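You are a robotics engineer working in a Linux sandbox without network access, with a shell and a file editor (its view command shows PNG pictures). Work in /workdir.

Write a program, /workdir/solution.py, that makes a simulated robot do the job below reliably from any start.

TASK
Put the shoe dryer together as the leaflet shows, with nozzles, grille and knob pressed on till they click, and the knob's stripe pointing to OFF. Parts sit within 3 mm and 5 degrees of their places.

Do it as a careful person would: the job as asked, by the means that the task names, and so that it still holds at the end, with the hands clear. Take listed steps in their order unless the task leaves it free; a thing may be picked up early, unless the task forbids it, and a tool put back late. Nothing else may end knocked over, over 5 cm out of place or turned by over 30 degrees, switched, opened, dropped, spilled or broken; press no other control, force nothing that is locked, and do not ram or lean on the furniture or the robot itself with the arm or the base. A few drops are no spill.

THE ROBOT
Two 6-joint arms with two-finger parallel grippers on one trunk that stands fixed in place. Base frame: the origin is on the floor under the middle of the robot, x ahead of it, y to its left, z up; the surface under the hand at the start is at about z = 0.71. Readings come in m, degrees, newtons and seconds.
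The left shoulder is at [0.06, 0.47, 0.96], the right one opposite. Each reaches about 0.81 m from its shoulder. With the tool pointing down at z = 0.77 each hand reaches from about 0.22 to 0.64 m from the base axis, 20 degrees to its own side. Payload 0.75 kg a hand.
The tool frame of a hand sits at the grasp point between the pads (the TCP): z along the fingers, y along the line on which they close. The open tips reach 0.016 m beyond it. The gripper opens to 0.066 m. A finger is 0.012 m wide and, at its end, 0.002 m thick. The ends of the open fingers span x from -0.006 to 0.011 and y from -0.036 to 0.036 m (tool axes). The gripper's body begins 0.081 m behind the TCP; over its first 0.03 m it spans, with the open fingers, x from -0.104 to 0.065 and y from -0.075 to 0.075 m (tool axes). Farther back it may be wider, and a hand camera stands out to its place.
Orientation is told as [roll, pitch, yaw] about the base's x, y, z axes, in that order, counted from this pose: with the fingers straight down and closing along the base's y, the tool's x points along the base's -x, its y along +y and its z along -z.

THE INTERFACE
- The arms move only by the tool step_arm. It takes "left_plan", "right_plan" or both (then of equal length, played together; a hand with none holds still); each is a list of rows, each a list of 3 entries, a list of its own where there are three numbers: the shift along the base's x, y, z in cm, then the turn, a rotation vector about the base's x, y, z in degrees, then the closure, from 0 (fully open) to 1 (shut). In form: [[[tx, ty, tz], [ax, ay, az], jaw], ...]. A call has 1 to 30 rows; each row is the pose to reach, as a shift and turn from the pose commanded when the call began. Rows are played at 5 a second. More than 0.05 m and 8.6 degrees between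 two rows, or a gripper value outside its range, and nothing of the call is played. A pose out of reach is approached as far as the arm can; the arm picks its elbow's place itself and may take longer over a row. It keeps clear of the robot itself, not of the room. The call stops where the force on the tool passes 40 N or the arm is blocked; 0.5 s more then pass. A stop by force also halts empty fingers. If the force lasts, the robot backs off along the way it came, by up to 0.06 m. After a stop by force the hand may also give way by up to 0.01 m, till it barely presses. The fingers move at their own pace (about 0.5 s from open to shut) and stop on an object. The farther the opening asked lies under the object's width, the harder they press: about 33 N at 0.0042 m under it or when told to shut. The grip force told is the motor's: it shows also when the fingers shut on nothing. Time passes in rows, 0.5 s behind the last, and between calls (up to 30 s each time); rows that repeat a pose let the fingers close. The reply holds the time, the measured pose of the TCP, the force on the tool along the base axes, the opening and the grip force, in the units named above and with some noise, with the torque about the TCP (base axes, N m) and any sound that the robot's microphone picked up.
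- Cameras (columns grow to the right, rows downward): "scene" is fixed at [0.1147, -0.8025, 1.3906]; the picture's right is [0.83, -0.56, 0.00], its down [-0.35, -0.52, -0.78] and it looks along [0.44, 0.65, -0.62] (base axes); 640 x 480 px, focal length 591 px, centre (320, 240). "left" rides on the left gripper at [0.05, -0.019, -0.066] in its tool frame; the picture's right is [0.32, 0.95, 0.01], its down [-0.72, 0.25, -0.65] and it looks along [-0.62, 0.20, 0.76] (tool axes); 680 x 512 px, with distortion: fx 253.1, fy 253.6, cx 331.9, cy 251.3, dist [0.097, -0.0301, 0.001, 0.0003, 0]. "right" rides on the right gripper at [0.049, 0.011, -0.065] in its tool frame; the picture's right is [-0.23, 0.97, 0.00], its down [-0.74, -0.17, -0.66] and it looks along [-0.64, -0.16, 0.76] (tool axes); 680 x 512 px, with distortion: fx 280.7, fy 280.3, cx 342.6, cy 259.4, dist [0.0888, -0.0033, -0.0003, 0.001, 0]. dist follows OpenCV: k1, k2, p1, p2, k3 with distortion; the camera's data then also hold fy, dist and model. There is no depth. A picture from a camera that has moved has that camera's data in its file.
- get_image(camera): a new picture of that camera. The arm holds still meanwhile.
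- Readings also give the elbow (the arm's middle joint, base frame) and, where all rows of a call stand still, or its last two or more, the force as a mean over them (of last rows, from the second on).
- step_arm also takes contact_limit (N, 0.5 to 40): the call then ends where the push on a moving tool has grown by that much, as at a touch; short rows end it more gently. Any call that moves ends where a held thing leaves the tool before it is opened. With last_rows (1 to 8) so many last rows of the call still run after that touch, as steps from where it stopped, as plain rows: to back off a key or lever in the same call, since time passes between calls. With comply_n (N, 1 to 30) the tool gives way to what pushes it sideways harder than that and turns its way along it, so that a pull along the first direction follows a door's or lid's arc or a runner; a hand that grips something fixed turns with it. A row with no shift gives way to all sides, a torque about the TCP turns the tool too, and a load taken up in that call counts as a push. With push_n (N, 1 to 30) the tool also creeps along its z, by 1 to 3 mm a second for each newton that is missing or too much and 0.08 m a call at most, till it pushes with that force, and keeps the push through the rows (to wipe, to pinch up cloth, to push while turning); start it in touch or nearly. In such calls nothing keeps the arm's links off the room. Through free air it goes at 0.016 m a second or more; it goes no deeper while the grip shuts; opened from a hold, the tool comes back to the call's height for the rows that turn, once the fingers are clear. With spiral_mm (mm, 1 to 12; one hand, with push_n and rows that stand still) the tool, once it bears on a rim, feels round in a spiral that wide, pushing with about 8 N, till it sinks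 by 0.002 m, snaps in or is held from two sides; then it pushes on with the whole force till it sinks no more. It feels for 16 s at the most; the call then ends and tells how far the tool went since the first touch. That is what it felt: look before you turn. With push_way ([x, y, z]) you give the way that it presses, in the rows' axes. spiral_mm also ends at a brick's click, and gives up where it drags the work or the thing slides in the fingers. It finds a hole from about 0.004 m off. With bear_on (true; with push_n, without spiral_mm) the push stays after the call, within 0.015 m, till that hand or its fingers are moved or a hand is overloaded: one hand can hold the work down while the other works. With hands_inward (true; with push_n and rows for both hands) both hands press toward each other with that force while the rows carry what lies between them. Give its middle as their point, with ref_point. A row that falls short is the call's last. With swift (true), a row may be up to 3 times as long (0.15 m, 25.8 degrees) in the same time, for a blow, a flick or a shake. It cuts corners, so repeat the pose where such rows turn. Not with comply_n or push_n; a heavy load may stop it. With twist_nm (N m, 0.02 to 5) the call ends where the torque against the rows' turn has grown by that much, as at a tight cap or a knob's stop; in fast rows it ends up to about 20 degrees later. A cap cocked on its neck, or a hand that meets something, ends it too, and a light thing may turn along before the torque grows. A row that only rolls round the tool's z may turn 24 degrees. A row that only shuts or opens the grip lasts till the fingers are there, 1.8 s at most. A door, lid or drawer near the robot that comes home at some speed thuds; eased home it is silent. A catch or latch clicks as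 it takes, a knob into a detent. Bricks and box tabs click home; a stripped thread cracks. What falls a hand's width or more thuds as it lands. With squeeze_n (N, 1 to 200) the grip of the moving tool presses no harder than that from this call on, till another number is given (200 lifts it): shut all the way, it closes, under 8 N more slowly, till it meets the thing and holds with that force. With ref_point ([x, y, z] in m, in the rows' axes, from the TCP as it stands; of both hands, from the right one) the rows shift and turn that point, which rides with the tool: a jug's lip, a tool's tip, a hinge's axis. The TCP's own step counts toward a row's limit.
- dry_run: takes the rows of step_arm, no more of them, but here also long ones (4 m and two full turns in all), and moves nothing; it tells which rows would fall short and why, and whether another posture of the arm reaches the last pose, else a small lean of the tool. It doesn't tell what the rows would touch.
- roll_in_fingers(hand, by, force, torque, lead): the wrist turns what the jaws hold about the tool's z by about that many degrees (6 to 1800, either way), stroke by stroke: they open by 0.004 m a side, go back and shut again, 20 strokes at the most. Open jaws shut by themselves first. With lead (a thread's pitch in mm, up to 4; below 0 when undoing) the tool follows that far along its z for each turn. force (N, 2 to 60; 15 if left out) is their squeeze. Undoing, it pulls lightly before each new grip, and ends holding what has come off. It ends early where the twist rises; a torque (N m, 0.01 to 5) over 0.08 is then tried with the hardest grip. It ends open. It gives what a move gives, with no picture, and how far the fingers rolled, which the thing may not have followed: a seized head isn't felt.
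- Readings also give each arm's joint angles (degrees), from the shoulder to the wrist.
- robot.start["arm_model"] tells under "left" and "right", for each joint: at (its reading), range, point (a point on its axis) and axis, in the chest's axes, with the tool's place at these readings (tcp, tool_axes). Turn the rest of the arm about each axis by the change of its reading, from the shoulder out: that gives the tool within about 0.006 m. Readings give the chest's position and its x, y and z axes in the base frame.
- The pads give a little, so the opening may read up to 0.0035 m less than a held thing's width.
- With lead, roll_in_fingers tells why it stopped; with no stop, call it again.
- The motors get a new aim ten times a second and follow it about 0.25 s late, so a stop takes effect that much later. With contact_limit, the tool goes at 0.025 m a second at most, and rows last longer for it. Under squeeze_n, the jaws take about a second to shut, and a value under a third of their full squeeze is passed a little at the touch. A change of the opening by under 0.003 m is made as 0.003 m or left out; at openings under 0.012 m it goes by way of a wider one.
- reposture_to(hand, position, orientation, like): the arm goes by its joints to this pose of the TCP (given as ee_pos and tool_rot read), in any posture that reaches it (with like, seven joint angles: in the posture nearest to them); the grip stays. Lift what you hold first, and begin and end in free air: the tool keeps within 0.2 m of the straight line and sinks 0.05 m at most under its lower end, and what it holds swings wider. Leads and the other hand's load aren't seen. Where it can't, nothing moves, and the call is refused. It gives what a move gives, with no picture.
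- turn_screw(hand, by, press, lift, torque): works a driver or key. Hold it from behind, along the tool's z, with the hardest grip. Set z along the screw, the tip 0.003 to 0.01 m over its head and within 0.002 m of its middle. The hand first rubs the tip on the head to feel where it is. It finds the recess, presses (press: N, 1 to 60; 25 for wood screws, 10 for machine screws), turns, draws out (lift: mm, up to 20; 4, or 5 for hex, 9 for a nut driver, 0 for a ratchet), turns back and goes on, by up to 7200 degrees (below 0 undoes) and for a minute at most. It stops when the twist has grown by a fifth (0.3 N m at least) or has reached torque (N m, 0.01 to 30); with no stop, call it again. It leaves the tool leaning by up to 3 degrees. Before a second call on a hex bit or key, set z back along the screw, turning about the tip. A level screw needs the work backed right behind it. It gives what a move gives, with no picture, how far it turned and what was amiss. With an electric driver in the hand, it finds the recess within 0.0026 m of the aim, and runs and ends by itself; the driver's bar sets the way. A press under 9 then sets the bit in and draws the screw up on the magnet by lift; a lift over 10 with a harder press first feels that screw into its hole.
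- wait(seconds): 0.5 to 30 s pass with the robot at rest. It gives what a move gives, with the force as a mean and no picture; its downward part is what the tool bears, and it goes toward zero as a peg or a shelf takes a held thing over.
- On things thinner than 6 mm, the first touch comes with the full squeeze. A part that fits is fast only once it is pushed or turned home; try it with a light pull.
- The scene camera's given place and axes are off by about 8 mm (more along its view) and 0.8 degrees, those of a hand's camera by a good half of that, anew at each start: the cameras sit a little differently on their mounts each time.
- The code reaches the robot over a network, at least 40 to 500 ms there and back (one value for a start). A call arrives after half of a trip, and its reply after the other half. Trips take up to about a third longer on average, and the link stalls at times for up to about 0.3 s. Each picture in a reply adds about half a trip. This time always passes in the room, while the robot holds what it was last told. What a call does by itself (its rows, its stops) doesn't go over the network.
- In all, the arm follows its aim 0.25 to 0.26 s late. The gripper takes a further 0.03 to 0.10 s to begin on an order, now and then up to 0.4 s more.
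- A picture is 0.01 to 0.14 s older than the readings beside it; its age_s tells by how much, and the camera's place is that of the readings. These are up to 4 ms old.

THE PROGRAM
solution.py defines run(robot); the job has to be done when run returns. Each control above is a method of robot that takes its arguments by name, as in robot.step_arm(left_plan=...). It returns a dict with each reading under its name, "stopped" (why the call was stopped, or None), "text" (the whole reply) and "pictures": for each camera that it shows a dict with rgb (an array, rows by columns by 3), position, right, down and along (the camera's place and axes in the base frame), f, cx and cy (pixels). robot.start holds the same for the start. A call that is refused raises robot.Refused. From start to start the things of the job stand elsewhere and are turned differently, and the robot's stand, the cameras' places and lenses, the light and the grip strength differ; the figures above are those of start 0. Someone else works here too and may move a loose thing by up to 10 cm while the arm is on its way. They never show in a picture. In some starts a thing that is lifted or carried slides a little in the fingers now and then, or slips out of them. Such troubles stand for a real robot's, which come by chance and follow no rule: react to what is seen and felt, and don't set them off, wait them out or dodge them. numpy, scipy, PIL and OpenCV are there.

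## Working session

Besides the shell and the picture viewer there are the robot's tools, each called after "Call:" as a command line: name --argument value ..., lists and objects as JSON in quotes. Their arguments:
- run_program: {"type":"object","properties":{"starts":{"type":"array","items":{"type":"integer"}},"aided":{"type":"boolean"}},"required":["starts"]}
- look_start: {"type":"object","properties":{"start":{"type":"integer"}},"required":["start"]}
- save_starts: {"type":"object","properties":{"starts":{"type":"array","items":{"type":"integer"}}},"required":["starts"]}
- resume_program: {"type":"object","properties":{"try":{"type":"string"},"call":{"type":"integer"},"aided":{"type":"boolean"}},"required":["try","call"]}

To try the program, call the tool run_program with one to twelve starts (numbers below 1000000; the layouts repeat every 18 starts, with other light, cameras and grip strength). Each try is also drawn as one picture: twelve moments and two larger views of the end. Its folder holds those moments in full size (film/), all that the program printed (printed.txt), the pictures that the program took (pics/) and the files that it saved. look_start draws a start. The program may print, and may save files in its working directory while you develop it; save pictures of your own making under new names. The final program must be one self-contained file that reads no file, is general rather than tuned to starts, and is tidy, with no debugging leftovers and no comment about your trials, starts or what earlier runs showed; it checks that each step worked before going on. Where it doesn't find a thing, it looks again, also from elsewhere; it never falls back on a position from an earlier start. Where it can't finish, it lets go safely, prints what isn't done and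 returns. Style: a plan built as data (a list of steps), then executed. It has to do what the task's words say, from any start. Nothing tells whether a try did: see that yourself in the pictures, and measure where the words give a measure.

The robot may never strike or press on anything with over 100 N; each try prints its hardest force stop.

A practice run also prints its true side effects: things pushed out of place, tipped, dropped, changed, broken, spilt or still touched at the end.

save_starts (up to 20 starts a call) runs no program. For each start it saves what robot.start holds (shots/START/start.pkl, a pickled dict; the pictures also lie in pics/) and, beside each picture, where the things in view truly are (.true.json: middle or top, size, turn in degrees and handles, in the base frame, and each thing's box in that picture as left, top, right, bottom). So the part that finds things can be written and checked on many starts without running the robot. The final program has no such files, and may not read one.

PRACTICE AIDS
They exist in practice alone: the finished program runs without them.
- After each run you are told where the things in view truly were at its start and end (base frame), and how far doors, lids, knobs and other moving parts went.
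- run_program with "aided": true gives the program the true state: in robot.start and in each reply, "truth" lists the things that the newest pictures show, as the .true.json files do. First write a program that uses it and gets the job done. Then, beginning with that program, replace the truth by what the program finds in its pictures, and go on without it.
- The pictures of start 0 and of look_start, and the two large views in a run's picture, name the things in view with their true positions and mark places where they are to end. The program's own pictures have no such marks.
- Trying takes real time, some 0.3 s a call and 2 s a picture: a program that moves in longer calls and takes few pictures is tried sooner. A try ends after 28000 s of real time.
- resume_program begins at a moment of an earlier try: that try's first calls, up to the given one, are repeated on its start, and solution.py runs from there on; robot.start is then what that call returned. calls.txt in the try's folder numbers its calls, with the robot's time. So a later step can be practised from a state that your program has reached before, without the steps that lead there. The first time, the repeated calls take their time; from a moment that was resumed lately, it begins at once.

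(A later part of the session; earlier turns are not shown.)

View /workdir/view/a.png

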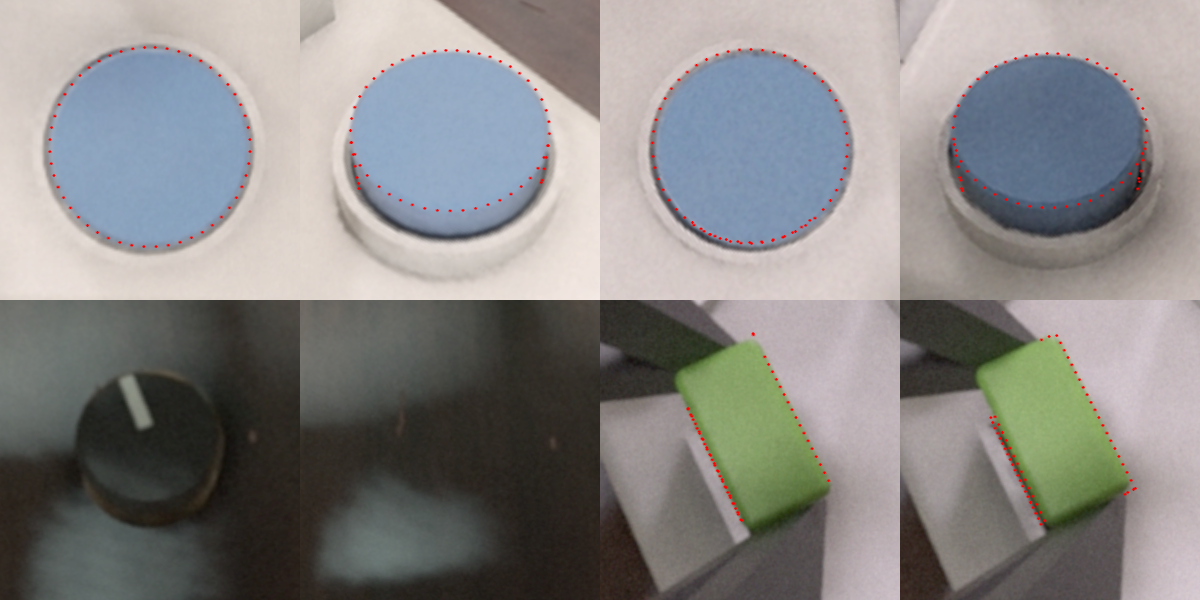

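```bash
cd /workdir && wc -l src/*.py dev/*.py dev/*.sh
```

```text
    93 src/a_head.py
   202 src/b_arm.py
   224 src/c_view.py
   298 src/d_shape.py
   194 src/e_find.py
   171 src/f_room.py
   131 src/g_plan.py
   414 src/h_job.py
    45 dev/ba.py
    16 dev/cam.py
    31 dev/e1.py
    19 dev/e2.py
    89 dev/e3.py
     4 dev/ed.py
    53 dev/errfit.py
    37 dev/exp.py
    37 dev/kin.py
    94 dev/lib.py
    41 dev/meas.py
    18 dev/mkcal.py
    11 dev/mkviews.py
    13 dev/mont.py
    13 dev/ortho.py
    30 dev/rec.py
    56 dev/sfm.py
    10 dev/summ.py
    26 dev/t_cal.py
    27 dev/t_col.py
    33 dev/t_dims.py
    25 dev/t_find.py
    22 dev/t_fit.py
    12 dev/t_fric.py
    22 dev/t_k.py
     8 dev/t_look.py
    11 dev/t_ortho.py
    20 dev/t_plan.py
    18 dev/t_room.py
    60 dev/t_survey.py
    31 dev/t_vote.py
    15 dev/t_zoom.py
     5 dev/build.sh
     4 dev/par.sh
  2683 total
```

```bash
cd /workdir && cat src/a_head.py src/b_arm.py
```

```text
"""Assemble the shoe dryer with two soft arms and their hand cameras.

The robot first photographs the table from many postures and calibrates its own joints and
cameras on those pictures.  It finds the base and the parts by fitting their shapes to the
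pictures, then works through PLAN.  Each part is looked at again before it is gripped,
measured in the fingers, set on its seat, pressed home and checked.  Units: m, rad, N.
"""
import copy
import itertools
from dataclasses import dataclass

import cv2
import numpy as np
from scipy import ndimage
from scipy.spatial import KDTree
from scipy.spatial.transform import Rotation

MM = 1e-3
DEG = np.pi / 180
UP = np.array([0.0, 0.0, 1.0])


class Setback(Exception):
    """An action did not have its effect; the step looks again and starts over."""


# ---------------------------------------------------------------- geometry

def shift(x=0.0, y=0.0, z=0.0):
    """Translations as 4 x 4 poses; the arguments broadcast."""
    offset = np.stack(np.broadcast_arrays(x, y, z), -1)
    pose = np.tile(np.eye(4), offset.shape[:-1] + (1, 1))
    pose[..., :3, 3] = offset
    return pose


def turn(axis, angle):
    """Rotations about "x", "y" or "z" as 4 x 4 poses."""
    i, j = {"x": (1, 2), "y": (2, 0), "z": (0, 1)}[axis]
    pose = np.tile(np.eye(4), np.shape(angle) + (1, 1))
    pose[..., i, i] = pose[..., j, j] = np.cos(angle)
    pose[..., j, i] = np.sin(angle)
    pose[..., i, j] = -pose[..., j, i]
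    return pose


def nudge(twist):
    """The pose made of a shift and a rotation vector."""
    pose = shift(*twist[:3])
    pose[:3, :3] = cv2.Rodrigues(np.asarray(twist[3:6], float))[0]
    return pose


def twist_of(pose):
    return np.r_[pose[:3, 3], Rotation.from_matrix(pose[:3, :3]).as_rotvec()]


def inverse(pose):
    return np.linalg.inv(pose)


def to_world(pose, points):
    return points @ np.swapaxes(pose[..., :3, :3], -1, -2) + (
        pose[..., None, :3, 3] if pose.ndim > 2 else pose[:3, 3])


def to_local(pose, points):
    return (points - pose[:3, 3]) @ pose[:3, :3]


def length(vectors):
    return np.sqrt(np.einsum("...i,...i", vectors, vectors))


def unit(vectors):
    return vectors / (length(vectors)[..., None] + 1e-12)


def angle_between(a, b):
    """How far the orientations of two poses differ."""
    trace = (a[..., :3, :3] * b[..., :3, :3]).sum((-1, -2))
    return np.arccos(np.clip((trace - 1) / 2, -1, 1))


def wrapped(angle):
    return (angle + np.pi) % (2 * np.pi) - np.pi


def tool_pose(point, heading, lean, spin=0.0):
    """The tool at a point, its fingers leaning from straight down toward a heading."""
    return shift(*point) @ turn("z", heading) @ turn("y", np.pi - lean) @ turn("z", spin)


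# ---------------------------------------------------------------- arms

UPPER_ARM = np.array([0.05955, 0.0, 0.3])
FOREARM = 0.3
HAND = 0.19975
OPENING = 0.066
JOINT_LOW = np.array([-100, -95, 36, -168, 14, -168]) * DEG
JOINT_HIGH = np.array([120, 64, 165, 168, 120, 168]) * DEG
STIFFNESS = np.array([140.0, 235, 335, 78, 105, 10])      # N m / rad
# How far the joints hang under their aim and trail it: always, and per N m of the arm's weight.
SAG = np.array([[0, 0.05, 0.3, 0, 0.05, 0], [0, 0.2, 0, 0.7, 0.3, 0.8]]) * DEG
FRICTION = np.array([[0.13, 0.47, 0.36, 0.1, 0.15, 0.12], [0, 0.1, 0, 0, 0, 0]]) * DEG


class Arm:
    """Kinematics and friction-aware motion of one arm, planned in joint angles."""

    def __init__(self, robot, side):
        self.robot, self.side = robot, side
        self.sign = 1 if side == "right" else -1
        self.shoulder = np.array([0.06, -0.47 * self.sign, 0.96])
        self.correct(np.zeros(18))
        self.aim, self.aim_known = None, False      # the commanded joints
        self.jaw = 0.0
        self.load = self.held = None        # the part in the fingers, and its pose in the tool's frame
        self.heard = ""
        self.white, self.wood = np.ones(3, "f4"), 0.33      # how its camera shows these
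        self.read(robot.start)

    def correct(self, errors):
        """Adopt a calibration: joint zeros, the camera's seat and the shoulder's seat."""
        self.errors = errors
        self.zeros, self.mount = errors[:6], nudge(errors[6:12])
        self.root = shift(*self.shoulder) @ nudge(errors[12:])

    def links(self, q, as_read=False):
        """Poses of the elbow, the wrist and the tool: the true ones, or as the robot reads them."""
        root, q = (shift(*self.shoulder), q) if as_read else (self.root, q + self.zeros)
        q = np.moveaxis(q, -1, 0)
        elbow = root @ turn("z", self.sign * q[0]) @ turn("y", q[1]) @ shift(*UPPER_ARM)
        wrist = elbow @ turn("y", q[2]) @ shift(z=FOREARM)
        tool = wrist @ turn("z", self.sign * q[3]) @ turn("y", q[4]) @ turn("z", self.sign * q[5])
        return elbow, wrist, tool @ shift(z=HAND)

    def tool_at(self, q, as_read=False):
        return self.links(q, as_read)[2]

    def joints_for(self, tool, as_read=False):
        """Joint angles for tool poses, with the elbow up and the wrist bent forward."""
        tool = inverse(shift(*self.shoulder) if as_read else self.root) @ tool
        x, y, z = np.moveaxis(tool[..., :3, 3] - HAND * tool[..., :3, 2], -1, 0)
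        upper, crook = length(UPPER_ARM), np.arctan2(UPPER_ARM[0], UPPER_ARM[2])
        cosine = (x * x + y * y + z * z - upper ** 2 - FOREARM ** 2) / (2 * upper * FOREARM)
        bend, waist = np.arccos(np.clip(cosine, -1, 1)), np.arctan2(y, x)
        pitch = np.arctan2(np.hypot(x, y), z) - np.arctan2(
            FOREARM * np.sin(bend), upper + FOREARM * np.cos(bend))
        m = turn("y", -pitch - bend) @ turn("z", -waist) @ tool
        q = np.stack([self.sign * waist, pitch - crook, bend + crook,
                      self.sign * np.arctan2(m[..., 1, 2], m[..., 0, 2]),
                      np.arccos(np.clip(m[..., 2, 2], -1, 1)),
                      self.sign * np.arctan2(m[..., 2, 1], -m[..., 2, 0])], -1)
        return q if as_read else q - self.zeros

    @staticmethod
    def leeway(q):
        """How far postures lie inside the joint ranges in use; negative outside."""
        return np.minimum(q - JOINT_LOW, JOINT_HIGH - q).min(-1)

    @property
    def tool(self):
        return self.tool_at(self.q)

    def jacobian(self, q, point=np.zeros(3)):
        """Motion of a point of the tool for each joint, 6 x 3."""
        moved = self.tool_at(q + 1e-5 * np.eye(7, 6)) @ np.r_[point, 1]
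        return (moved[:6, :3] - moved[6, :3]) / 1e-5

    def weight_torque(self, q):
        elbow, wrist, tool = self.links(q[..., None, :] + 1e-5 * np.eye(7, 6))
        energy = (9.05 * elbow[..., 2, 3] + 10.5 * wrist[..., 2, 3]
                  + 0.755 * tool[..., 2, 2] - 0.137 * tool[..., 2, 0])
        return (energy[..., 6:] - energy[..., :6]) / 1e-5

    def lag(self, q, way):
        """How far the joints rest from their aim after moving one way (1, -1, or 0 for neither)."""
        weight = self.weight_torque(q)
        return SAG[0] + SAG[1] * weight - way * (FRICTION[0] + FRICTION[1] * np.abs(weight))

    def read(self, reply):
        self.heard += str(reply.get("heard", ""))
        if self.side + "_ee_pos" in reply:
            told = shift(*reply[self.side + "_ee_pos"])
            told[:3, :3] = Rotation.from_euler("xyz", reply[self.side + "_tool_rot"], True).as_matrix()
            self.q = self.joints_for(told @ turn("y", np.pi), as_read=True)
            self.width = reply[self.side + "_gripper_width"]
            if self.load:
                self.load.pose = self.tool @ self.held

    def hold(self, part, pose):
        """Note that a part is in the fingers, at this pose in the room."""
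        self.load, self.held, part.pose = part, inverse(self.tool) @ pose, pose

    def look(self):
        reply = self.robot.get_image(camera=self.side)
        self.read(reply)
        return View(self, reply["pictures"][self.side])

    def regain_aim(self):
        """In free air, command the present posture outright, as rows count from the last command."""
        if not self.aim_known:
            self.aim = self.q - self.lag(self.q, 0)
            told = self.tool_at(self.aim, as_read=True) @ turn("y", np.pi)
            self.read(self.robot.reposture_to(
                hand=self.side, position=told[:3, 3].tolist(),
                orientation=Rotation.from_matrix(told[:3, :3]).as_euler("xyz", True).tolist(),
                like=np.insert(self.aim / DEG, 2, 0).tolist()))
            self.aim_known = True

    def play(self, aims):
        """Send joint aims as rows; a Setback if the robot cuts them short."""
        for first in range(0, len(aims), 30):
            begin, batch = self.tool_at(self.aim, as_read=True), aims[first:first + 30]
            poses = self.tool_at(batch, as_read=True)
            shifts = (poses[:, :3, 3] - begin[:3, 3]) * 100
            turns = Rotation.from_matrix(poses[:, :3, :3] @ begin[:3, :3].T).as_rotvec(True)
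            rows = [[s, t, self.jaw] for s, t in zip(shifts.tolist(), turns.tolist())]
            reply = self.robot.step_arm(**{self.side + "_plan": rows})
            self.read(reply)
            self.aim = batch[-1]
            if reply["stopped"] or "out of reach" in reply["text"]:
                self.aim, self.aim_known = self.q, False
                raise Setback(reply["stopped"] or f"a pose was out of the {self.side} arm's reach")

    def glide(self, aims, pace):
        """Play a smooth run of rows from the present aim through the given ones."""
        aims = resampled(np.vstack([self.aim, aims]), 8 * len(aims) + 1)
        poses = self.tool_at(aims, as_read=True)
        rows = np.maximum(length(np.diff(poses[:, :3, 3], axis=0)) / 0.045,
                          angle_between(poses[1:], poses[:-1]) / (8 * DEG)) / pace
        rows = np.r_[0, np.cumsum(rows + 1e-9)]
        count = int(np.ceil(rows[-1] + 1.7))
        speed = np.minimum(1, np.minimum(np.arange(1, count + 1) / 2, np.arange(count, 0, -1) / 3.3))
        marks = np.r_[np.cumsum(speed) / speed.sum(), 1] * rows[-1]
        self.play(np.stack([np.interp(marks, rows, column) for column in aims.T], -1))

    def follow(self, postures, pace=0.9):
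        """Move through postures, aiming ahead of each joint by its sag and friction."""
        aims = []
        for begin, end in zip([self.q, *postures], postures):
            stretch = np.linspace(begin, end, 6)
            stretch[0] += (end - begin) * min(0.1, 2 * DEG / (np.abs(end - begin).max() + 1e-9))
            aims.append(stretch - self.lag(stretch, np.clip((end - begin) / (0.1 * DEG), -1, 1)))
        self.glide(np.vstack(aims), pace)

    def posture_for(self, tool):
        """Like joints_for, near the present posture; a Setback for poses out of reach."""
        q = self.joints_for(tool)
        if self.leeway(q).min() < -5.5 * DEG or np.abs(q - self.q).max() > 80 * DEG:
            raise Setback(f"the {self.side} arm can't take that pose")
        return q

    def move(self, tool, pace=0.3):
        """Move the tool straight to a pose nearby."""
        twist = twist_of(inverse(self.tool) @ tool)
        shares = np.linspace(0, 1, 2 + int(length(twist[:3]) / 0.02))[1:]
        self.follow(self.posture_for(np.array([self.tool @ nudge(twist * share) for share in shares])), pace)

    def miss(self, tool, point):
        """How far a point of the tool lies from where it would at the given pose."""
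        return to_world(self.tool, point) - to_world(tool, point)

    def settle(self, tool, point, tolerance):
        """Move to a pose, and again until a point of the tool is where it should be."""
        for _ in range(5):
            self.move(tool, 0.15)
            trace("settle", self.miss(tool, point) / MM, (self.q - self.joints_for(tool)) / DEG)  # DEV
            if length(self.miss(tool, point) * [1, 1, 0.6]) < tolerance:
                break

    def push(self, tool, point, force):
        """Bear straight down with a point of the tool, on the way to a pose below."""
        height = max(0.0, self.miss(tool, point)[2] - 3 * MM)
        above, q = self.posture_for(shift(z=np.array([height + 5 * MM, height])) @ tool)
        way = np.clip((q - above) / (0.1 * DEG), -1, 1) * (force > 0)
        self.glide([q - self.lag(q, way) - self.jacobian(q, point) @ UP * force / STIFFNESS], 0.15)
        trace("push", force, self.miss(tool, point) / MM, _ROBOT.last[self.side + "_wrist_force"], self.heard)  # DEV

    def set_opening(self, opening):
        """The fingers go to this opening with the next rows."""
        self.jaw = float(np.clip(1 - opening / OPENING, 0, 1))

    def work_fingers(self, opening):
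        self.set_opening(opening)
        self.play(np.array([self.aim] * 3))


def resampled(points, count):
    """Evenly numbered points along a polyline."""
    marks = np.linspace(0, len(points) - 1, count)
    return np.stack([np.interp(marks, np.arange(len(points)), column) for column in points.T], -1)
```

```bash
cd /workdir && cat src/c_view.py src/d_shape.py
```

```text
# ---------------------------------------------------------------- pictures

# Cross-sections of a finger: z, its x range, and its y range outward from the pad.
FINGER = np.array([[17, -2.4, 7.8, 0, 1.6], [-30, -21, 17.2, 5, 23], [-38, -24, 23, 4, 26],
                   [-60, -33, 28, 0, 32], [-100, -33, 22, 0, 42]]) * MM


def sample(image, pixels):
    """Interpolated image values at pixels of any array shape; zero outside the image."""
    flat = pixels.reshape(-1, 2).astype("f4")
    grid = np.vstack([flat, np.zeros((1024 - len(flat) % 1024, 2), "f4")]).reshape(-1, 1024, 2)
    values = cv2.remap(image, grid, None, cv2.INTER_LINEAR).reshape((-1,) + image.shape[2:])
    return values[:len(flat)].reshape(pixels.shape[:-1] + image.shape[2:])


class View:
    """A hand camera's picture with its lens, its place and the part hidden by the fingers."""

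    def __init__(self, arm, picture):
        self.arm, self.q, self.width, self.rgb = arm, arm.q, arm.width, picture["rgb"]
        self.focal = np.array([picture["f"], picture.get("fy", picture["f"])])
        self.centre = np.array([picture["cx"], picture["cy"]]) - 0.5
        self.distortion = np.array(picture.get("dist", np.zeros(5)), float)
        told = shift(*picture["position"])
        axes = np.array([picture["right"], picture["down"], picture["along"]])
        told[:3, :3] = Rotation.from_matrix(axes.T).as_matrix()
        self.bracket = inverse(arm.tool_at(self.q, as_read=True)) @ told
        self.locate()

    def locate(self):
        """Place the picture by its arm's present calibration."""
        self.tool = self.arm.tool_at(self.q)
        self.pose = self.tool @ self.bracket @ self.arm.mount
        self.eye = self.pose[:3, 3]
        hidden = np.zeros(self.rgb.shape[:2], "u1")
        for side, pair in itertools.product((-1, 1), zip(FINGER, FINGER[1:])):
            corners = np.array([[x, side * (self.width / 2 + y), row[0]]
                                for row in np.linspace(*pair, 8) for x in row[1:3] for y in row[3:]])
            local = to_local(self.pose, to_world(self.tool, corners))
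            local[:, 2] = np.maximum(local[:, 2], 3 * MM)
            cv2.fillConvexPoly(hidden, cv2.convexHull(self.pixels(local).astype("i4")), 1)
        hidden[[0, -1]] = hidden[:, [0, -1]] = 1
        self.clear = 1 - cv2.dilate(hidden, np.ones((11, 11), "u1"))

    def pixels(self, local):
        x, y = (local[..., k] / np.maximum(local[..., 2], 1e-5) for k in (0, 1))
        k1, k2, p1, p2, k3 = self.distortion
        r2 = np.minimum(x * x + y * y, 3.2)
        gain = 1 + r2 * (k1 + r2 * (k2 + r2 * k3)) + 2 * np.clip(p1 * y + p2 * x, -0.1, 0.1)
        return np.stack([x * gain + p2 * r2, y * gain + p1 * r2], -1) * self.focal + self.centre

    def project(self, points):
        return self.pixels(to_local(self.pose, points))

    def rays(self, pixels):
        """Unit directions of pixels in the camera's axes."""
        lens = np.array([[self.focal[0], 0, self.centre[0]], [0, self.focal[1], self.centre[1]], [0, 0, 1]])
        flat = cv2.undistortPointsIter(np.asarray(pixels, float).reshape(-1, 1, 2), lens,
                                       self.distortion, None, None, (3, 50, 1e-7))[:, 0]
        return unit(np.c_[flat, np.ones(len(flat))])

    def shows(self, pixels):
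        return sample(self.clear, pixels) > 0

    def from_above(self, ground):
        """The picture laid on a level grid, and how well each cell is seen (0 to 1)."""
        coarse, size = ground[2::5, 2::5], ground.shape[1::-1]
        source = cv2.resize(self.project(coarse).astype("f4"), size)
        sight = self.eye - coarse
        worth = np.clip((0.6 - length(sight)) / 0.3, 0, 1) * np.clip(3 * unit(sight)[..., 2] - 0.9, 0, 1)
        clear = cv2.remap(self.clear, source, None, cv2.INTER_NEAREST)
        return cv2.remap(self.rgb, source, None, cv2.INTER_CUBIC), cv2.resize(worth.astype("f4"), size) * clear

    def likeness(self, colours, tint):
        """How much colours of this picture look like a tint: its hue and least saturation."""
        hue, saturation = hue_and_saturation(colours / self.arm.white)
        if tint is None:
            return np.clip(2 - 2 * saturation / self.arm.wood, 0, 1)
        least = tint[1] or 1.45 * self.arm.wood
        return (np.clip(0.5 + 2 * (saturation / least - 1), 0, 1)
                * np.clip(3.2 - np.abs(wrapped(hue - tint[0])) / (10 * DEG), 0, 1))


def hue_and_saturation(colours):
    red, green, blue = np.moveaxis(np.log(colours + 10), -1, 0)
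    u, v = (red - green) / 2 ** 0.5, (red + green - 2 * blue) / 6 ** 0.5
    return np.arctan2(v, u), np.hypot(u, v)


def balance_colours(arm, views):
    """Learn the colour cast of an arm's camera, and how saturated wood looks to it."""
    colours = np.vstack([cv2.resize(view.rgb, None, fx=1 / 8, fy=1 / 8, interpolation=cv2.INTER_AREA)
                         .reshape(-1, 3) for view in views if view.arm is arm]).astype("f4")
    bright = colours[(colours.min(1) > 0.6 * np.percentile(colours.min(1), 99)) & (colours.max(1) < 250)]
    bright /= bright.mean(1, keepdims=True)
    for reach in (0.25, 0.15, 0.1, 0.06, 0.06):
        arm.white = bright[length(bright - arm.white) < reach].mean(0)
    hue, saturation = hue_and_saturation(colours[colours[:, 0] > 110] / arm.white)
    woody = saturation[(np.abs(hue - 66 * DEG) < 12 * DEG) & (saturation > 0.15)]
    if len(woody):
        arm.wood = float(np.clip(np.median(woody), 0.22, 0.45))


def ground_grid(corner, size, step, height):
    """Points of a level rectangle; x runs along the rows and y along the columns."""
    x, y = (corner[k] + step * np.arange(5 * round(size[k] / step / 5)) for k in (0, 1))
    return np.stack(np.broadcast_arrays(x[:, None], y, height), -1)


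# ---------------------------------------------------------------- self-calibration

ERROR_SPREAD = np.r_[np.array([0.6, 0.6, 0.6, 2, 2, 2]) * DEG, [5 * MM] * 3, [0.35 * DEG] * 3,
                     [2 * MM] * 3, [0.2 * DEG] * 3]


def landmarks(view, height):
    """Rays and descriptors of features in a picture, as taken and as seen from straight above."""
    sift = cv2.SIFT_create(1200, contrastThreshold=0.012, edgeThreshold=8)
    step = 0.8 * MM
    ground = ground_grid((0.15, view.eye[1] - 0.45), (0.75, 0.9), step, height)
    plan, worth = view.from_above(ground)
    layers = [(view.rgb, view.clear, lambda at: at),
              (plan, (worth > 0.03).astype("u1"),
               lambda at: view.project(ground[0, 0] + np.c_[at[:, ::-1], 0 * at[:, 0]] * step))]
    found = []
    for image, mask, to_picture in layers:
        grey = cv2.cvtColor(image, cv2.COLOR_RGB2GRAY)
        spots, marks = sift.detectAndCompute(grey, cv2.erode(mask, np.ones((5, 5), "u1")))
        if len(spots) < 2:
            found.append(None)
            continue
        rays = view.rays(to_picture(np.array([spot.pt for spot in spots]) - 0.25))
        found.append((rays, np.sqrt(marks / marks.sum(1, keepdims=True))))
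    return found


def shared_rays(first, second):
    """The rays of the features that two pictures have in common, n x 2 x 3."""
    pairs = [np.zeros((0, 2, 3))]
    for a, b in zip(first, second):
        if a and b:
            likeness = a[1] @ b[1].T
            rows, best, back = np.arange(len(likeness)), likeness.argmax(1), likeness.argmax(0)
            top = likeness[rows, best]
            likeness[rows, best] = 0
            sure = (back[best] == rows) & (top > 0.88) & (1 - top < 0.55 * (1 - likeness.max(1)))
            pairs.append(np.stack([a[0][sure], b[0][best[sure]]], 1))
    pairs = np.vstack(pairs)
    if len(pairs) < 12:
        return pairs[:0]
    flat = pairs[..., :2] / pairs[..., 2:]
    agree = cv2.findEssentialMat(flat[:, 0].copy(), flat[:, 1].copy(), np.eye(3),
                                 cv2.USAC_DEFAULT, 0.999, 1.5 / 260)[1]
    return pairs[agree.ravel() > 0] if agree is not None and agree.sum() >= 10 else pairs[:0]


class Calibration:
    """Finds the errors of joints and cameras that make the rays to common features meet."""

    def __init__(self, arms):
        self.arms, self.views, self.features, self.pairs = arms, [], [], []

    def add(self, views, height):
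        for view in views:
            features = landmarks(view, height)
            for index, other in enumerate(self.features):
                rays = shared_rays(other, features)
                if len(rays):
                    self.pairs.append((index, len(self.views), rays[::1 + len(rays) // 150]))
            self.views.append(view)
            self.features.append(features)

    def misses(self, errors):
        """By how many pixels each pair of rays fails to meet."""
        poses = np.zeros((len(self.views), 4, 4))
        for arm, own in zip(self.arms, errors.reshape(-1, 18)):
            arm.correct(own)
            mine = [k for k, view in enumerate(self.views) if view.arm is arm]
            poses[mine] = (arm.tool_at(np.array([self.views[k].q for k in mine]))
                           @ np.array([self.views[k].bracket for k in mine]) @ arm.mount)
        a, b = (np.vstack([pair[2][:, k] @ poses[pair[k], :3, :3].T for pair in self.pairs]) for k in (0, 1))
        base = np.repeat(unit(np.array([poses[i, :3, 3] - poses[j, :3, 3] for i, j, _ in self.pairs])),
                         [len(pair[2]) for pair in self.pairs], axis=0)
        spread = 2.01 - (base * a).sum(1) ** 2 - (base * b).sum(1) ** 2
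        return 260 * (base * np.cross(a, b)).sum(1) / np.sqrt(spread)

    def solve(self):
        """Calibrate the arms; returns the typical miss that is left, in pixels."""
        errors = np.concatenate([arm.errors for arm in self.arms])
        prior = np.tile(1 / ERROR_SPREAD ** 2, len(self.arms))
        for _ in range(30):
            miss = self.misses(errors)
            slopes = np.array([self.misses(errors + step) - miss for step in 1e-6 * np.eye(len(errors))]) / 1e-6
            scale = 2.5 * np.median(np.abs(miss))
            weighted = slopes / (scale ** 2 + miss ** 2) * 0.3
            change = np.linalg.solve(weighted @ slopes.T + np.diag(prior), weighted @ miss + prior * errors)
            errors = errors - change
            if np.abs(change).max() < 3e-5:
                break
        miss = np.median(np.abs(self.misses(errors)))
        for view in self.views:
            view.locate()
        return miss

    def reframe(self, move):
        """Move the frame that the arms and their pictures are placed in."""
        for arm in self.arms:
            arm.correct(np.r_[arm.errors[:12], twist_of(shift(*-arm.shoulder) @ move @ arm.root)])
        for view in self.views:
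            view.locate()

    def cloud(self):
        """Where the features lie whose rays cross cleanly."""
        points = []
        for i, j, rays in self.pairs:
            first, second = self.views[i], self.views[j]
            a, b = rays[:, 0] @ first.pose[:3, :3].T, rays[:, 1] @ second.pose[:3, :3].T
            normal, base = np.cross(a, b), second.eye - first.eye
            along = (np.cross(base, b) * normal).sum(1) / (length(normal) ** 2 + 1e-9)
            clean = (length(normal) > 0.15) & (np.abs(unit(normal) @ base) < 0.7 * MM) & (along > 0.05)
            points.append((first.eye + a * along[:, None])[clean])
        return np.vstack(points)


# ---------------------------------------------------------------- shapes

class Solid:
    """A profile (r, z) swept round an upright axis, or round a rectangle with half sides `core`.

    The profile climbs the outer wall first; `rims` are its corners that show as edges.  In mm."""

    CELL, BORDER = 0.25 * MM, 40

    def __init__(self, profile, rims=(), core=None, at=(0, 0, 0)):
        profile = np.array(profile) * MM
        self.rims, self.at = np.array(rims) * MM, np.array(at) * MM
        self.core = None if core is None else np.array(core) * MM
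        self.wall = profile[:profile[:, 1].argmax() + 1]
        low, high = profile.min(0), profile.max(0)
        self.middle = self.at + UP * (low[1] + high[1]) / 2
        self.bound = np.hypot(high[0] if core is None else length(self.core + high[0]), (high[1] - low[1]) / 2)
        self.origin = np.array([0, low[1] - self.BORDER * self.CELL])
        self.cells = ((high - self.origin) / self.CELL).astype(int) + self.BORDER
        inside = np.zeros(self.cells[::-1] + 1, "u1")
        cv2.fillPoly(inside, [np.round((profile - self.origin) / self.CELL).astype("i4")], 1)
        self.field = (self.CELL * (ndimage.distance_transform_edt(1 - inside)
                                   - ndimage.distance_transform_edt(inside))).astype("f4")

    def shifted(self, offset):
        twin = copy.copy(self)
        twin.at, twin.middle = self.at + offset, self.middle + offset
        return twin

    def distance(self, points):
        """Signed distance of points from the surface."""
        p = points - self.at
        r = length(p[..., :2]) if self.core is None else np.maximum(np.abs(p[..., :2]) - self.core, 0).max(-1)
        cells = (np.stack([r, p[..., 2]], -1) - self.origin) / self.CELL
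        within = np.clip(cells, 0, self.cells)
        return sample(self.field, within) + length(cells - within) * self.CELL

    def hides(self, points, eye):
        """Which points the solid hides from an eye."""
        way, offset = unit(eye - points), self.middle - points
        nearest = (offset * way).sum(-1)
        chord = np.sqrt(np.maximum(self.bound ** 2 + nearest ** 2 - length(offset) ** 2, 0))
        begin, end = np.maximum(nearest - chord, MM), np.minimum(nearest + chord, length(eye - points))
        hidden = end > begin
        if hidden.any():
            steps = begin[hidden, None] + (end - begin)[hidden, None] * np.linspace(0, 1, 32) ** 1.4
            depth = self.distance(points[hidden, None] + steps[..., None] * way[hidden, None])
            hidden[hidden] = depth.min(1) < -0.6 * MM
        return hidden

    def edges(self, eye, spacing):
        """Points and directions along the rims and along the wall's outline, seen from an eye."""
        lines = []
        signs = np.array([[1, 1], [-1, 1], [-1, -1], [1, -1], [1, 1]])
        for r, z in self.rims:
            if self.core is None:
                angles = np.linspace(0, 2 * np.pi, 49)
                lines.append(np.c_[r * np.cos(angles), r * np.sin(angles), np.full(49, z)])
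            else:
                lines.append(np.c_[signs * (self.core + r), np.full(5, z)])
        if self.core is None:
            r, z = resampled(self.wall, 4 * len(self.wall) - 3).T
            x, y, height = eye - self.at
            cosine = (r + np.gradient(r, z) * (height - z)) / (np.hypot(x, y) + 1e-9)
            r, z, cosine = (value[np.abs(cosine) < 1] for value in (r, z, cosine))
            for side in (-1, 1) if len(r) > 1 else ():
                angles = np.arctan2(y, x) + side * np.arccos(cosine)
                lines.append(np.c_[r * np.cos(angles), r * np.sin(angles), z])
        else:
            lines += [np.c_[sign * (self.core + self.wall[:, :1]), self.wall[:, 1]] for sign in signs[:4]]
        starts = np.vstack([line[:-1] for line in lines])
        steps = np.vstack([np.diff(line, axis=0) for line in lines])
        spans = length(np.cross(steps, unit(self.at + starts + steps / 2 - eye))) + 1e-9
        ends = np.cumsum(spans)
        marks = np.arange(spacing / 2, ends[-1], spacing)
        k = np.searchsorted(ends, marks)
        return self.at + starts[k] + steps[k] * (1 - (ends[k] - marks) / spans[k])[:, None], unit(steps[k])


@dataclass(eq=False)
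class Kind:
    """A kind of thing; a part's own frame lies at its middle, with z up as assembled."""
    name: str
    solids: list
    tint: tuple = None          # hue and least saturation (0: more than wood's); None for grey
    two_ended: bool = False     # fits either way up
    is_part: bool = True

    @property
    def half(self):
        """Half of its size along its own axes."""
        solid = self.solids[0]
        core = np.zeros(2) if solid.core is None else solid.core
        return np.r_[core + solid.wall[:, 0].max(), np.ptp(solid.wall[:, 1]) / 2]

    @property
    def is_round(self):
        return self.solids[0].core is None


def part_kind(name, profile, rims, core=None, **traits):
    height = max(z for _, z in profile)
    return Kind(name, [Solid(profile, rims, core, (0, 0, -height / 2))], **traits)


CARTRIDGE = part_kind("cartridge", [(7.4, 0), (7.4, 38.2), (0, 38.2), (0, 0)], [(7.4, 0.3), (7.4, 37.9)],
                      core=(0, 6.7), tint=(121 * DEG, 0.16), two_ended=True)
FILTER = part_kind("filter", [(20.05, 0), (20.05, 18.1), (0, 18.1), (0, 0)], [(20, 0.2), (20, 17.9)],
                   tint=(240 * DEG, 0.17), two_ended=True)
KNOB = part_kind("knob", [(15.3, 0), (15.3, 18.1), (14.3, 19.1), (0, 19.1), (0, 11), (4, 11), (4, 0)],
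                 [(15.2, 0.2), (14.4, 19.1)])
STRIPE = Solid([(1.5, -1), (1.5, 0), (0, 0), (0, -1)], [(1.5, 0)], (4.55, 0), (7.6, 0, 10.1))
KNOB.solids.append(STRIPE)
GRILLE = part_kind("grille", [(27.9, 0), (27.9, 22), (0, 22), (0, 19), (24.8, 19), (24.8, 0)],
                   [(27.9, 0.2), (27.8, 21.9), (21.1, 21.7), (16.2, 22), (13.4, 21.9), (7.8, 22)])
CUP = part_kind("drip cup", [(26.8, 0), (26.8, 17.2), (24.1, 17.2), (24.1, 4), (18.2, 4), (18.2, 0)],
                [(26.6, 0.2), (26.7, 17.1), (24.1, 17), (18.1, 1.7)])
PIPE = part_kind("pipe", [(13.3, 0), (13.3, 114.8), (10.3, 114.8), (10.3, 0)],
                 [(13.3, 1.3), (13.3, 113.5), (10.3, 114.8), (10.3, 0)], tint=(200 * DEG, 0.14), two_ended=True)
NOZZLE = part_kind("nozzle", [(18.2, 0), (18.2, 29), (17.3, 34), (14.9, 40), (12.4, 43.4), (9, 46), (0, 46),
                              (0, 14), (13.7, 14), (13.7, 0)],
                   [(18.2, 0), (8.9, 46), (13.7, 2)], tint=(75 * DEG, 0))

# The base's own frame lies in the middle of its deck, with x toward the sockets.
SOCKETS = [(38.5, y, 0) for y in (-89.05, -29.7, 29.7, 89.05)]
WELL, SHAFT, SLOT = (-38.1, 71.7, 0), (-42.7, -72, 0), (-38.1, 0, 0)
DECK_HEIGHT = 55 * MM
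BASE = Kind("base", [
    Solid([(76.6, -55), (76.6, -4), (73, 0), (0, 0), (0, -55)], core=(0, 43)),
    Solid([(24.4, 0), (24.4, 9.7), (21.8, 10), (20.6, 8.5), (20.6, 0)],
          [(24.4, 9.7), (20.6, 8.5), (17.1, 0.5)], at=WELL),
    Solid([(3.8, 0), (3.8, 9), (2.6, 10), (0, 10), (0, 0)], [(3.8, 0.2)], at=SHAFT),
    Solid([(12.2, 0), (12.2, 13.4), (9.3, 13.8), (8.1, 12.2), (8.1, 0)],
          [(12.2, 13.4), (8.1, 12.2)], (0, 6.65), SLOT),
    *(Solid([(17.8, 0), (17.8, 27.4), (16, 28.8), (13.7, 26), (13.7, 0)],
            [(17.85, 27.4), (13.65, 26), (11.4, 0.6)], at=at) for at in SOCKETS)], is_part=False)


@dataclass(eq=False)
class Body:
    """One thing in the room."""
    kind: Kind
    pose: np.ndarray
    scale: float
    shown: int = 0              # how many edge points the last fit looked for
    match: float = 0.0          # the share of them that it found
    seated: bool = False

    @property
    def centre(self):
        return self.pose[:3, 3]

    @property
    def half(self):
        return self.kind.half * self.scale

    def moved_to(self, pose):
        return Body(self.kind, pose, self.scale)

    def depth(self):
        """How far its lowest point lies under its middle."""
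        up = np.abs(self.pose[2, :3])
        return self.half @ ([length(up[:2]), 0, up[2]] if self.kind.is_round else up)

    def distance(self, points):
        local = to_local(self.pose, points) / self.scale
        return self.scale * np.min([solid.distance(local) for solid in self.kind.solids], 0)

    def hides(self, points, eye):
        local, eye = (to_local(self.pose, p) / self.scale for p in (points, eye))
        return np.any([solid.hides(local, eye) for solid in self.kind.solids], 0)

    def edges(self, view, others):
        """Points and directions of the edges that a picture should show."""
        eye = to_local(self.pose, view.eye) / self.scale
        spacing = max(1.3 * MM, 0.014 * length(eye)) * (1 if self.kind.is_part else 1.5)
        found = [solid.edges(eye, spacing) for solid in self.kind.solids if len(solid.rims)]
        points = to_world(self.pose, self.scale * np.vstack([f[0] for f in found]))
        ways = np.vstack([f[1] for f in found]) @ self.pose[:3, :3].T
        seen = view.shows(view.project(points))
        sight = self.centre - view.eye
        for body in [self, *others]:
            offset = body.centre - view.eye
            aside = length(offset - sight * np.clip(offset @ sight / (sight @ sight), 0, 1))
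            if aside < length(body.half) + length(self.half) and seen.any():
                seen[seen] = ~body.hides(points[seen], view.eye)
        return points[seen], ways[seen]


# ---------------------------------------------------------------- fitting shapes to pictures

PIXEL = 1 / 300     # the angle in which edge offsets are counted


def edge_evidence(body, view, others, reach):
    """Scan a picture across the edges of a body, `reach` pixels to either side.

    Gives the edge points, by how many pixels each moves as it is shifted, and the edges met:
    on which scan, at what offset, and how convincing."""
    points, ways = body.edges(view, others)
    rays = unit(points - view.eye)
    grain = np.maximum(PIXEL * length(points - view.eye), 0.1 * MM * reach)[:, None]
    across = unit(np.cross(rays, ways))
    offsets = np.arange(-reach - 3, reach + 3.1, 0.6)
    middle = view.project(points)
    step, along = (view.project(points + grain * way) - middle for way in (across, np.cross(across, rays)))
    scan = middle[:, None] + offsets[:, None] * step[:, None]
    colours = sample(view.rgb, scan + np.array([-1, 0, 1])[:, None, None, None] * along[:, None]).mean(0, dtype="f4")
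    slope = length(ndimage.gaussian_filter1d(colours, 1.0, axis=1, order=1))
    peaks = (slope == ndimage.maximum_filter1d(slope, 3)) & (slope > 0.4 * ndimage.maximum_filter1d(slope, 11))
    scans, at = np.nonzero((peaks & view.shows(scan))[:, 4:-4])
    at += 4
    before, top, after = (slope[scans, at + k] for k in (-1, 0, 1))
    offset = offsets[at] + 0.3 * (after - before) / (2 * top - before - after + 1e-6)
    contrast = top / (colours[scans, at].mean(-1) + 40)
    strength = contrast ** 2 / (contrast ** 2 + (0.04 if body.kind.is_part else 0.025) ** 2)
    if body.kind.is_part:
        behind, ahead = (view.likeness(colours[scans, at + k], body.kind.tint) for k in (-4, 4))
        spread = across @ np.vstack([rays, unit(body.centre - view.eye)]).T / PIXEL
        outward = (spread.max(1) < 1).astype(int) - (spread.min(1) > -1)
        drop = np.clip(2 * outward[scans] * (behind - ahead) + (0.2 if body.kind.tint else 1), 0, 1)
        strength *= 0.1 + 0.9 * np.sqrt(np.maximum(behind, ahead)) * np.where(outward[scans], drop, 1)
    return points, across / grain, scans, offset, strength


def fit(body, views, leeway, others=(), axes=np.eye(3), reaches=(10, 5, 3)):
    """A copy of a body, moved until its edges lie on those in the pictures.

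    `leeway` tells how far it may be off: along the axes (mm), about them (degrees) and in size (%)."""
    others = [other for other in others if other is not body]
    body = body.moved_to(body.pose)
    prior = np.diag(1 / (np.array(leeway) * ([MM] * 3 + [DEG] * 3 + [0.01]) + 1e-6) ** 2)
    total = np.zeros(7)
    for reach in reaches:
        if body.kind is KNOB and reach < 6:
            body.pose = body.pose @ turn("z", stripe_angle(body, views))
        points, gains, scans, offsets, strengths = zip(*(edge_evidence(body, v, others, reach) for v in views))
        firsts = np.cumsum([0, *map(len, points)])
        scans = np.concatenate([scan + first for scan, first in zip(scans, firsts)])
        points, gains, offsets, strengths = map(np.concatenate, (points, gains, offsets, strengths))
        levers = points - body.centre
        slopes = np.c_[gains @ axes, np.cross(levers, gains) @ axes, (gains * levers).sum(1)]
        change = np.zeros(7)
        for blur in np.geomspace(0.5 * reach, max(0.7, 0.15 * reach), 10):
            pull = strengths * np.exp(-0.5 * ((offsets - (slopes @ change)[scans]) / blur) ** 2)
            found = np.bincount(scans, pull, len(points))
            weight = 0.3 / (found + 0.25) / max(1, blur)
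            change = np.linalg.solve((slopes.T * weight * found) @ slopes + prior,
                                     slopes.T @ (weight * np.bincount(scans, pull * offsets, len(points)))
                                     - prior @ total)
        total += change
        body.pose = (shift(*body.centre) @ nudge(np.r_[axes @ change[:3], axes @ change[3:6]])
                     @ shift(*-body.centre) @ body.pose)
        body.scale *= 1 + change[6]
    if body.kind is KNOB:
        body.pose = body.pose @ turn("z", stripe_slant(body, views))
    body.shown, body.match = len(points), np.minimum(found, 1).sum() / (len(points) + 8)
    return body


def best_fit(body, poses, views, leeway, others=(), axes=np.eye(3)):
    """The best of the fits of a body that begin at several poses."""
    others = [other for other in others if other is not body]
    return max((fit(body.moved_to(pose), views, leeway, others, axes) for pose in poses),
               key=lambda trial: trial.match)


def stripe_angle(knob, views):
    """By how much the bright stripe on the knob's top lies off the knob's x axis."""
    angles = np.arange(-180, 180, 2) * DEG
    spokes = turn("z", angles)[:, None, :3, 0] * np.linspace(6, 13, 8)[:, None] * MM + STRIPE.at * UP
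    glow = np.zeros(len(angles))
    for view in views:
        if to_local(knob.pose, view.eye)[2] > 0.02:
            pixels = view.project(to_world(knob.pose, spokes * knob.scale))
            level = np.median(sample(view.rgb, pixels).min(-1), 1)
            glow += np.maximum(level - ndimage.grey_opening(level, 25, mode="wrap"), 0)
    glow = ndimage.gaussian_filter1d(glow, 4, mode="wrap")
    return angles[glow.argmax()] if glow.max() > 8 else 0.0


def stripe_slant(knob, views):
    """The same angle once it is small, told finely by the run of the stripe's middle line."""
    x, y = np.mgrid[3:12.1:0.5, -4.5:4.51:0.1]
    grid = to_world(knob.pose, (np.stack([x, y, 0 * x], -1) * MM + STRIPE.at * UP) * knob.scale)
    total, weight = 0.0, 1 / (6 * DEG) ** 2
    for view in views:
        pixels = view.project(grid)
        level = sample(view.rgb, pixels).mean(-1)
        low, high = np.percentile(level, (35, 88), axis=1, keepdims=True)
        if to_local(knob.pose, view.eye)[2] > 0.03 and view.shows(pixels).all() and (high - low).min() > 12:
            bright = np.clip(2 * (level - low) / (high - low) - 0.5, 0, 1)
            line, scatter = np.polyfit(x[:, 0], (bright * y).sum(1) / bright.sum(1), 1, full=True)[:2]
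            doubt = (4 * DEG * length(view.eye - knob.centre)) ** 2 + 0.02 * scatter[0]
            total, weight = total + line[0] / doubt, weight + 1 / doubt
    return total / weight
```

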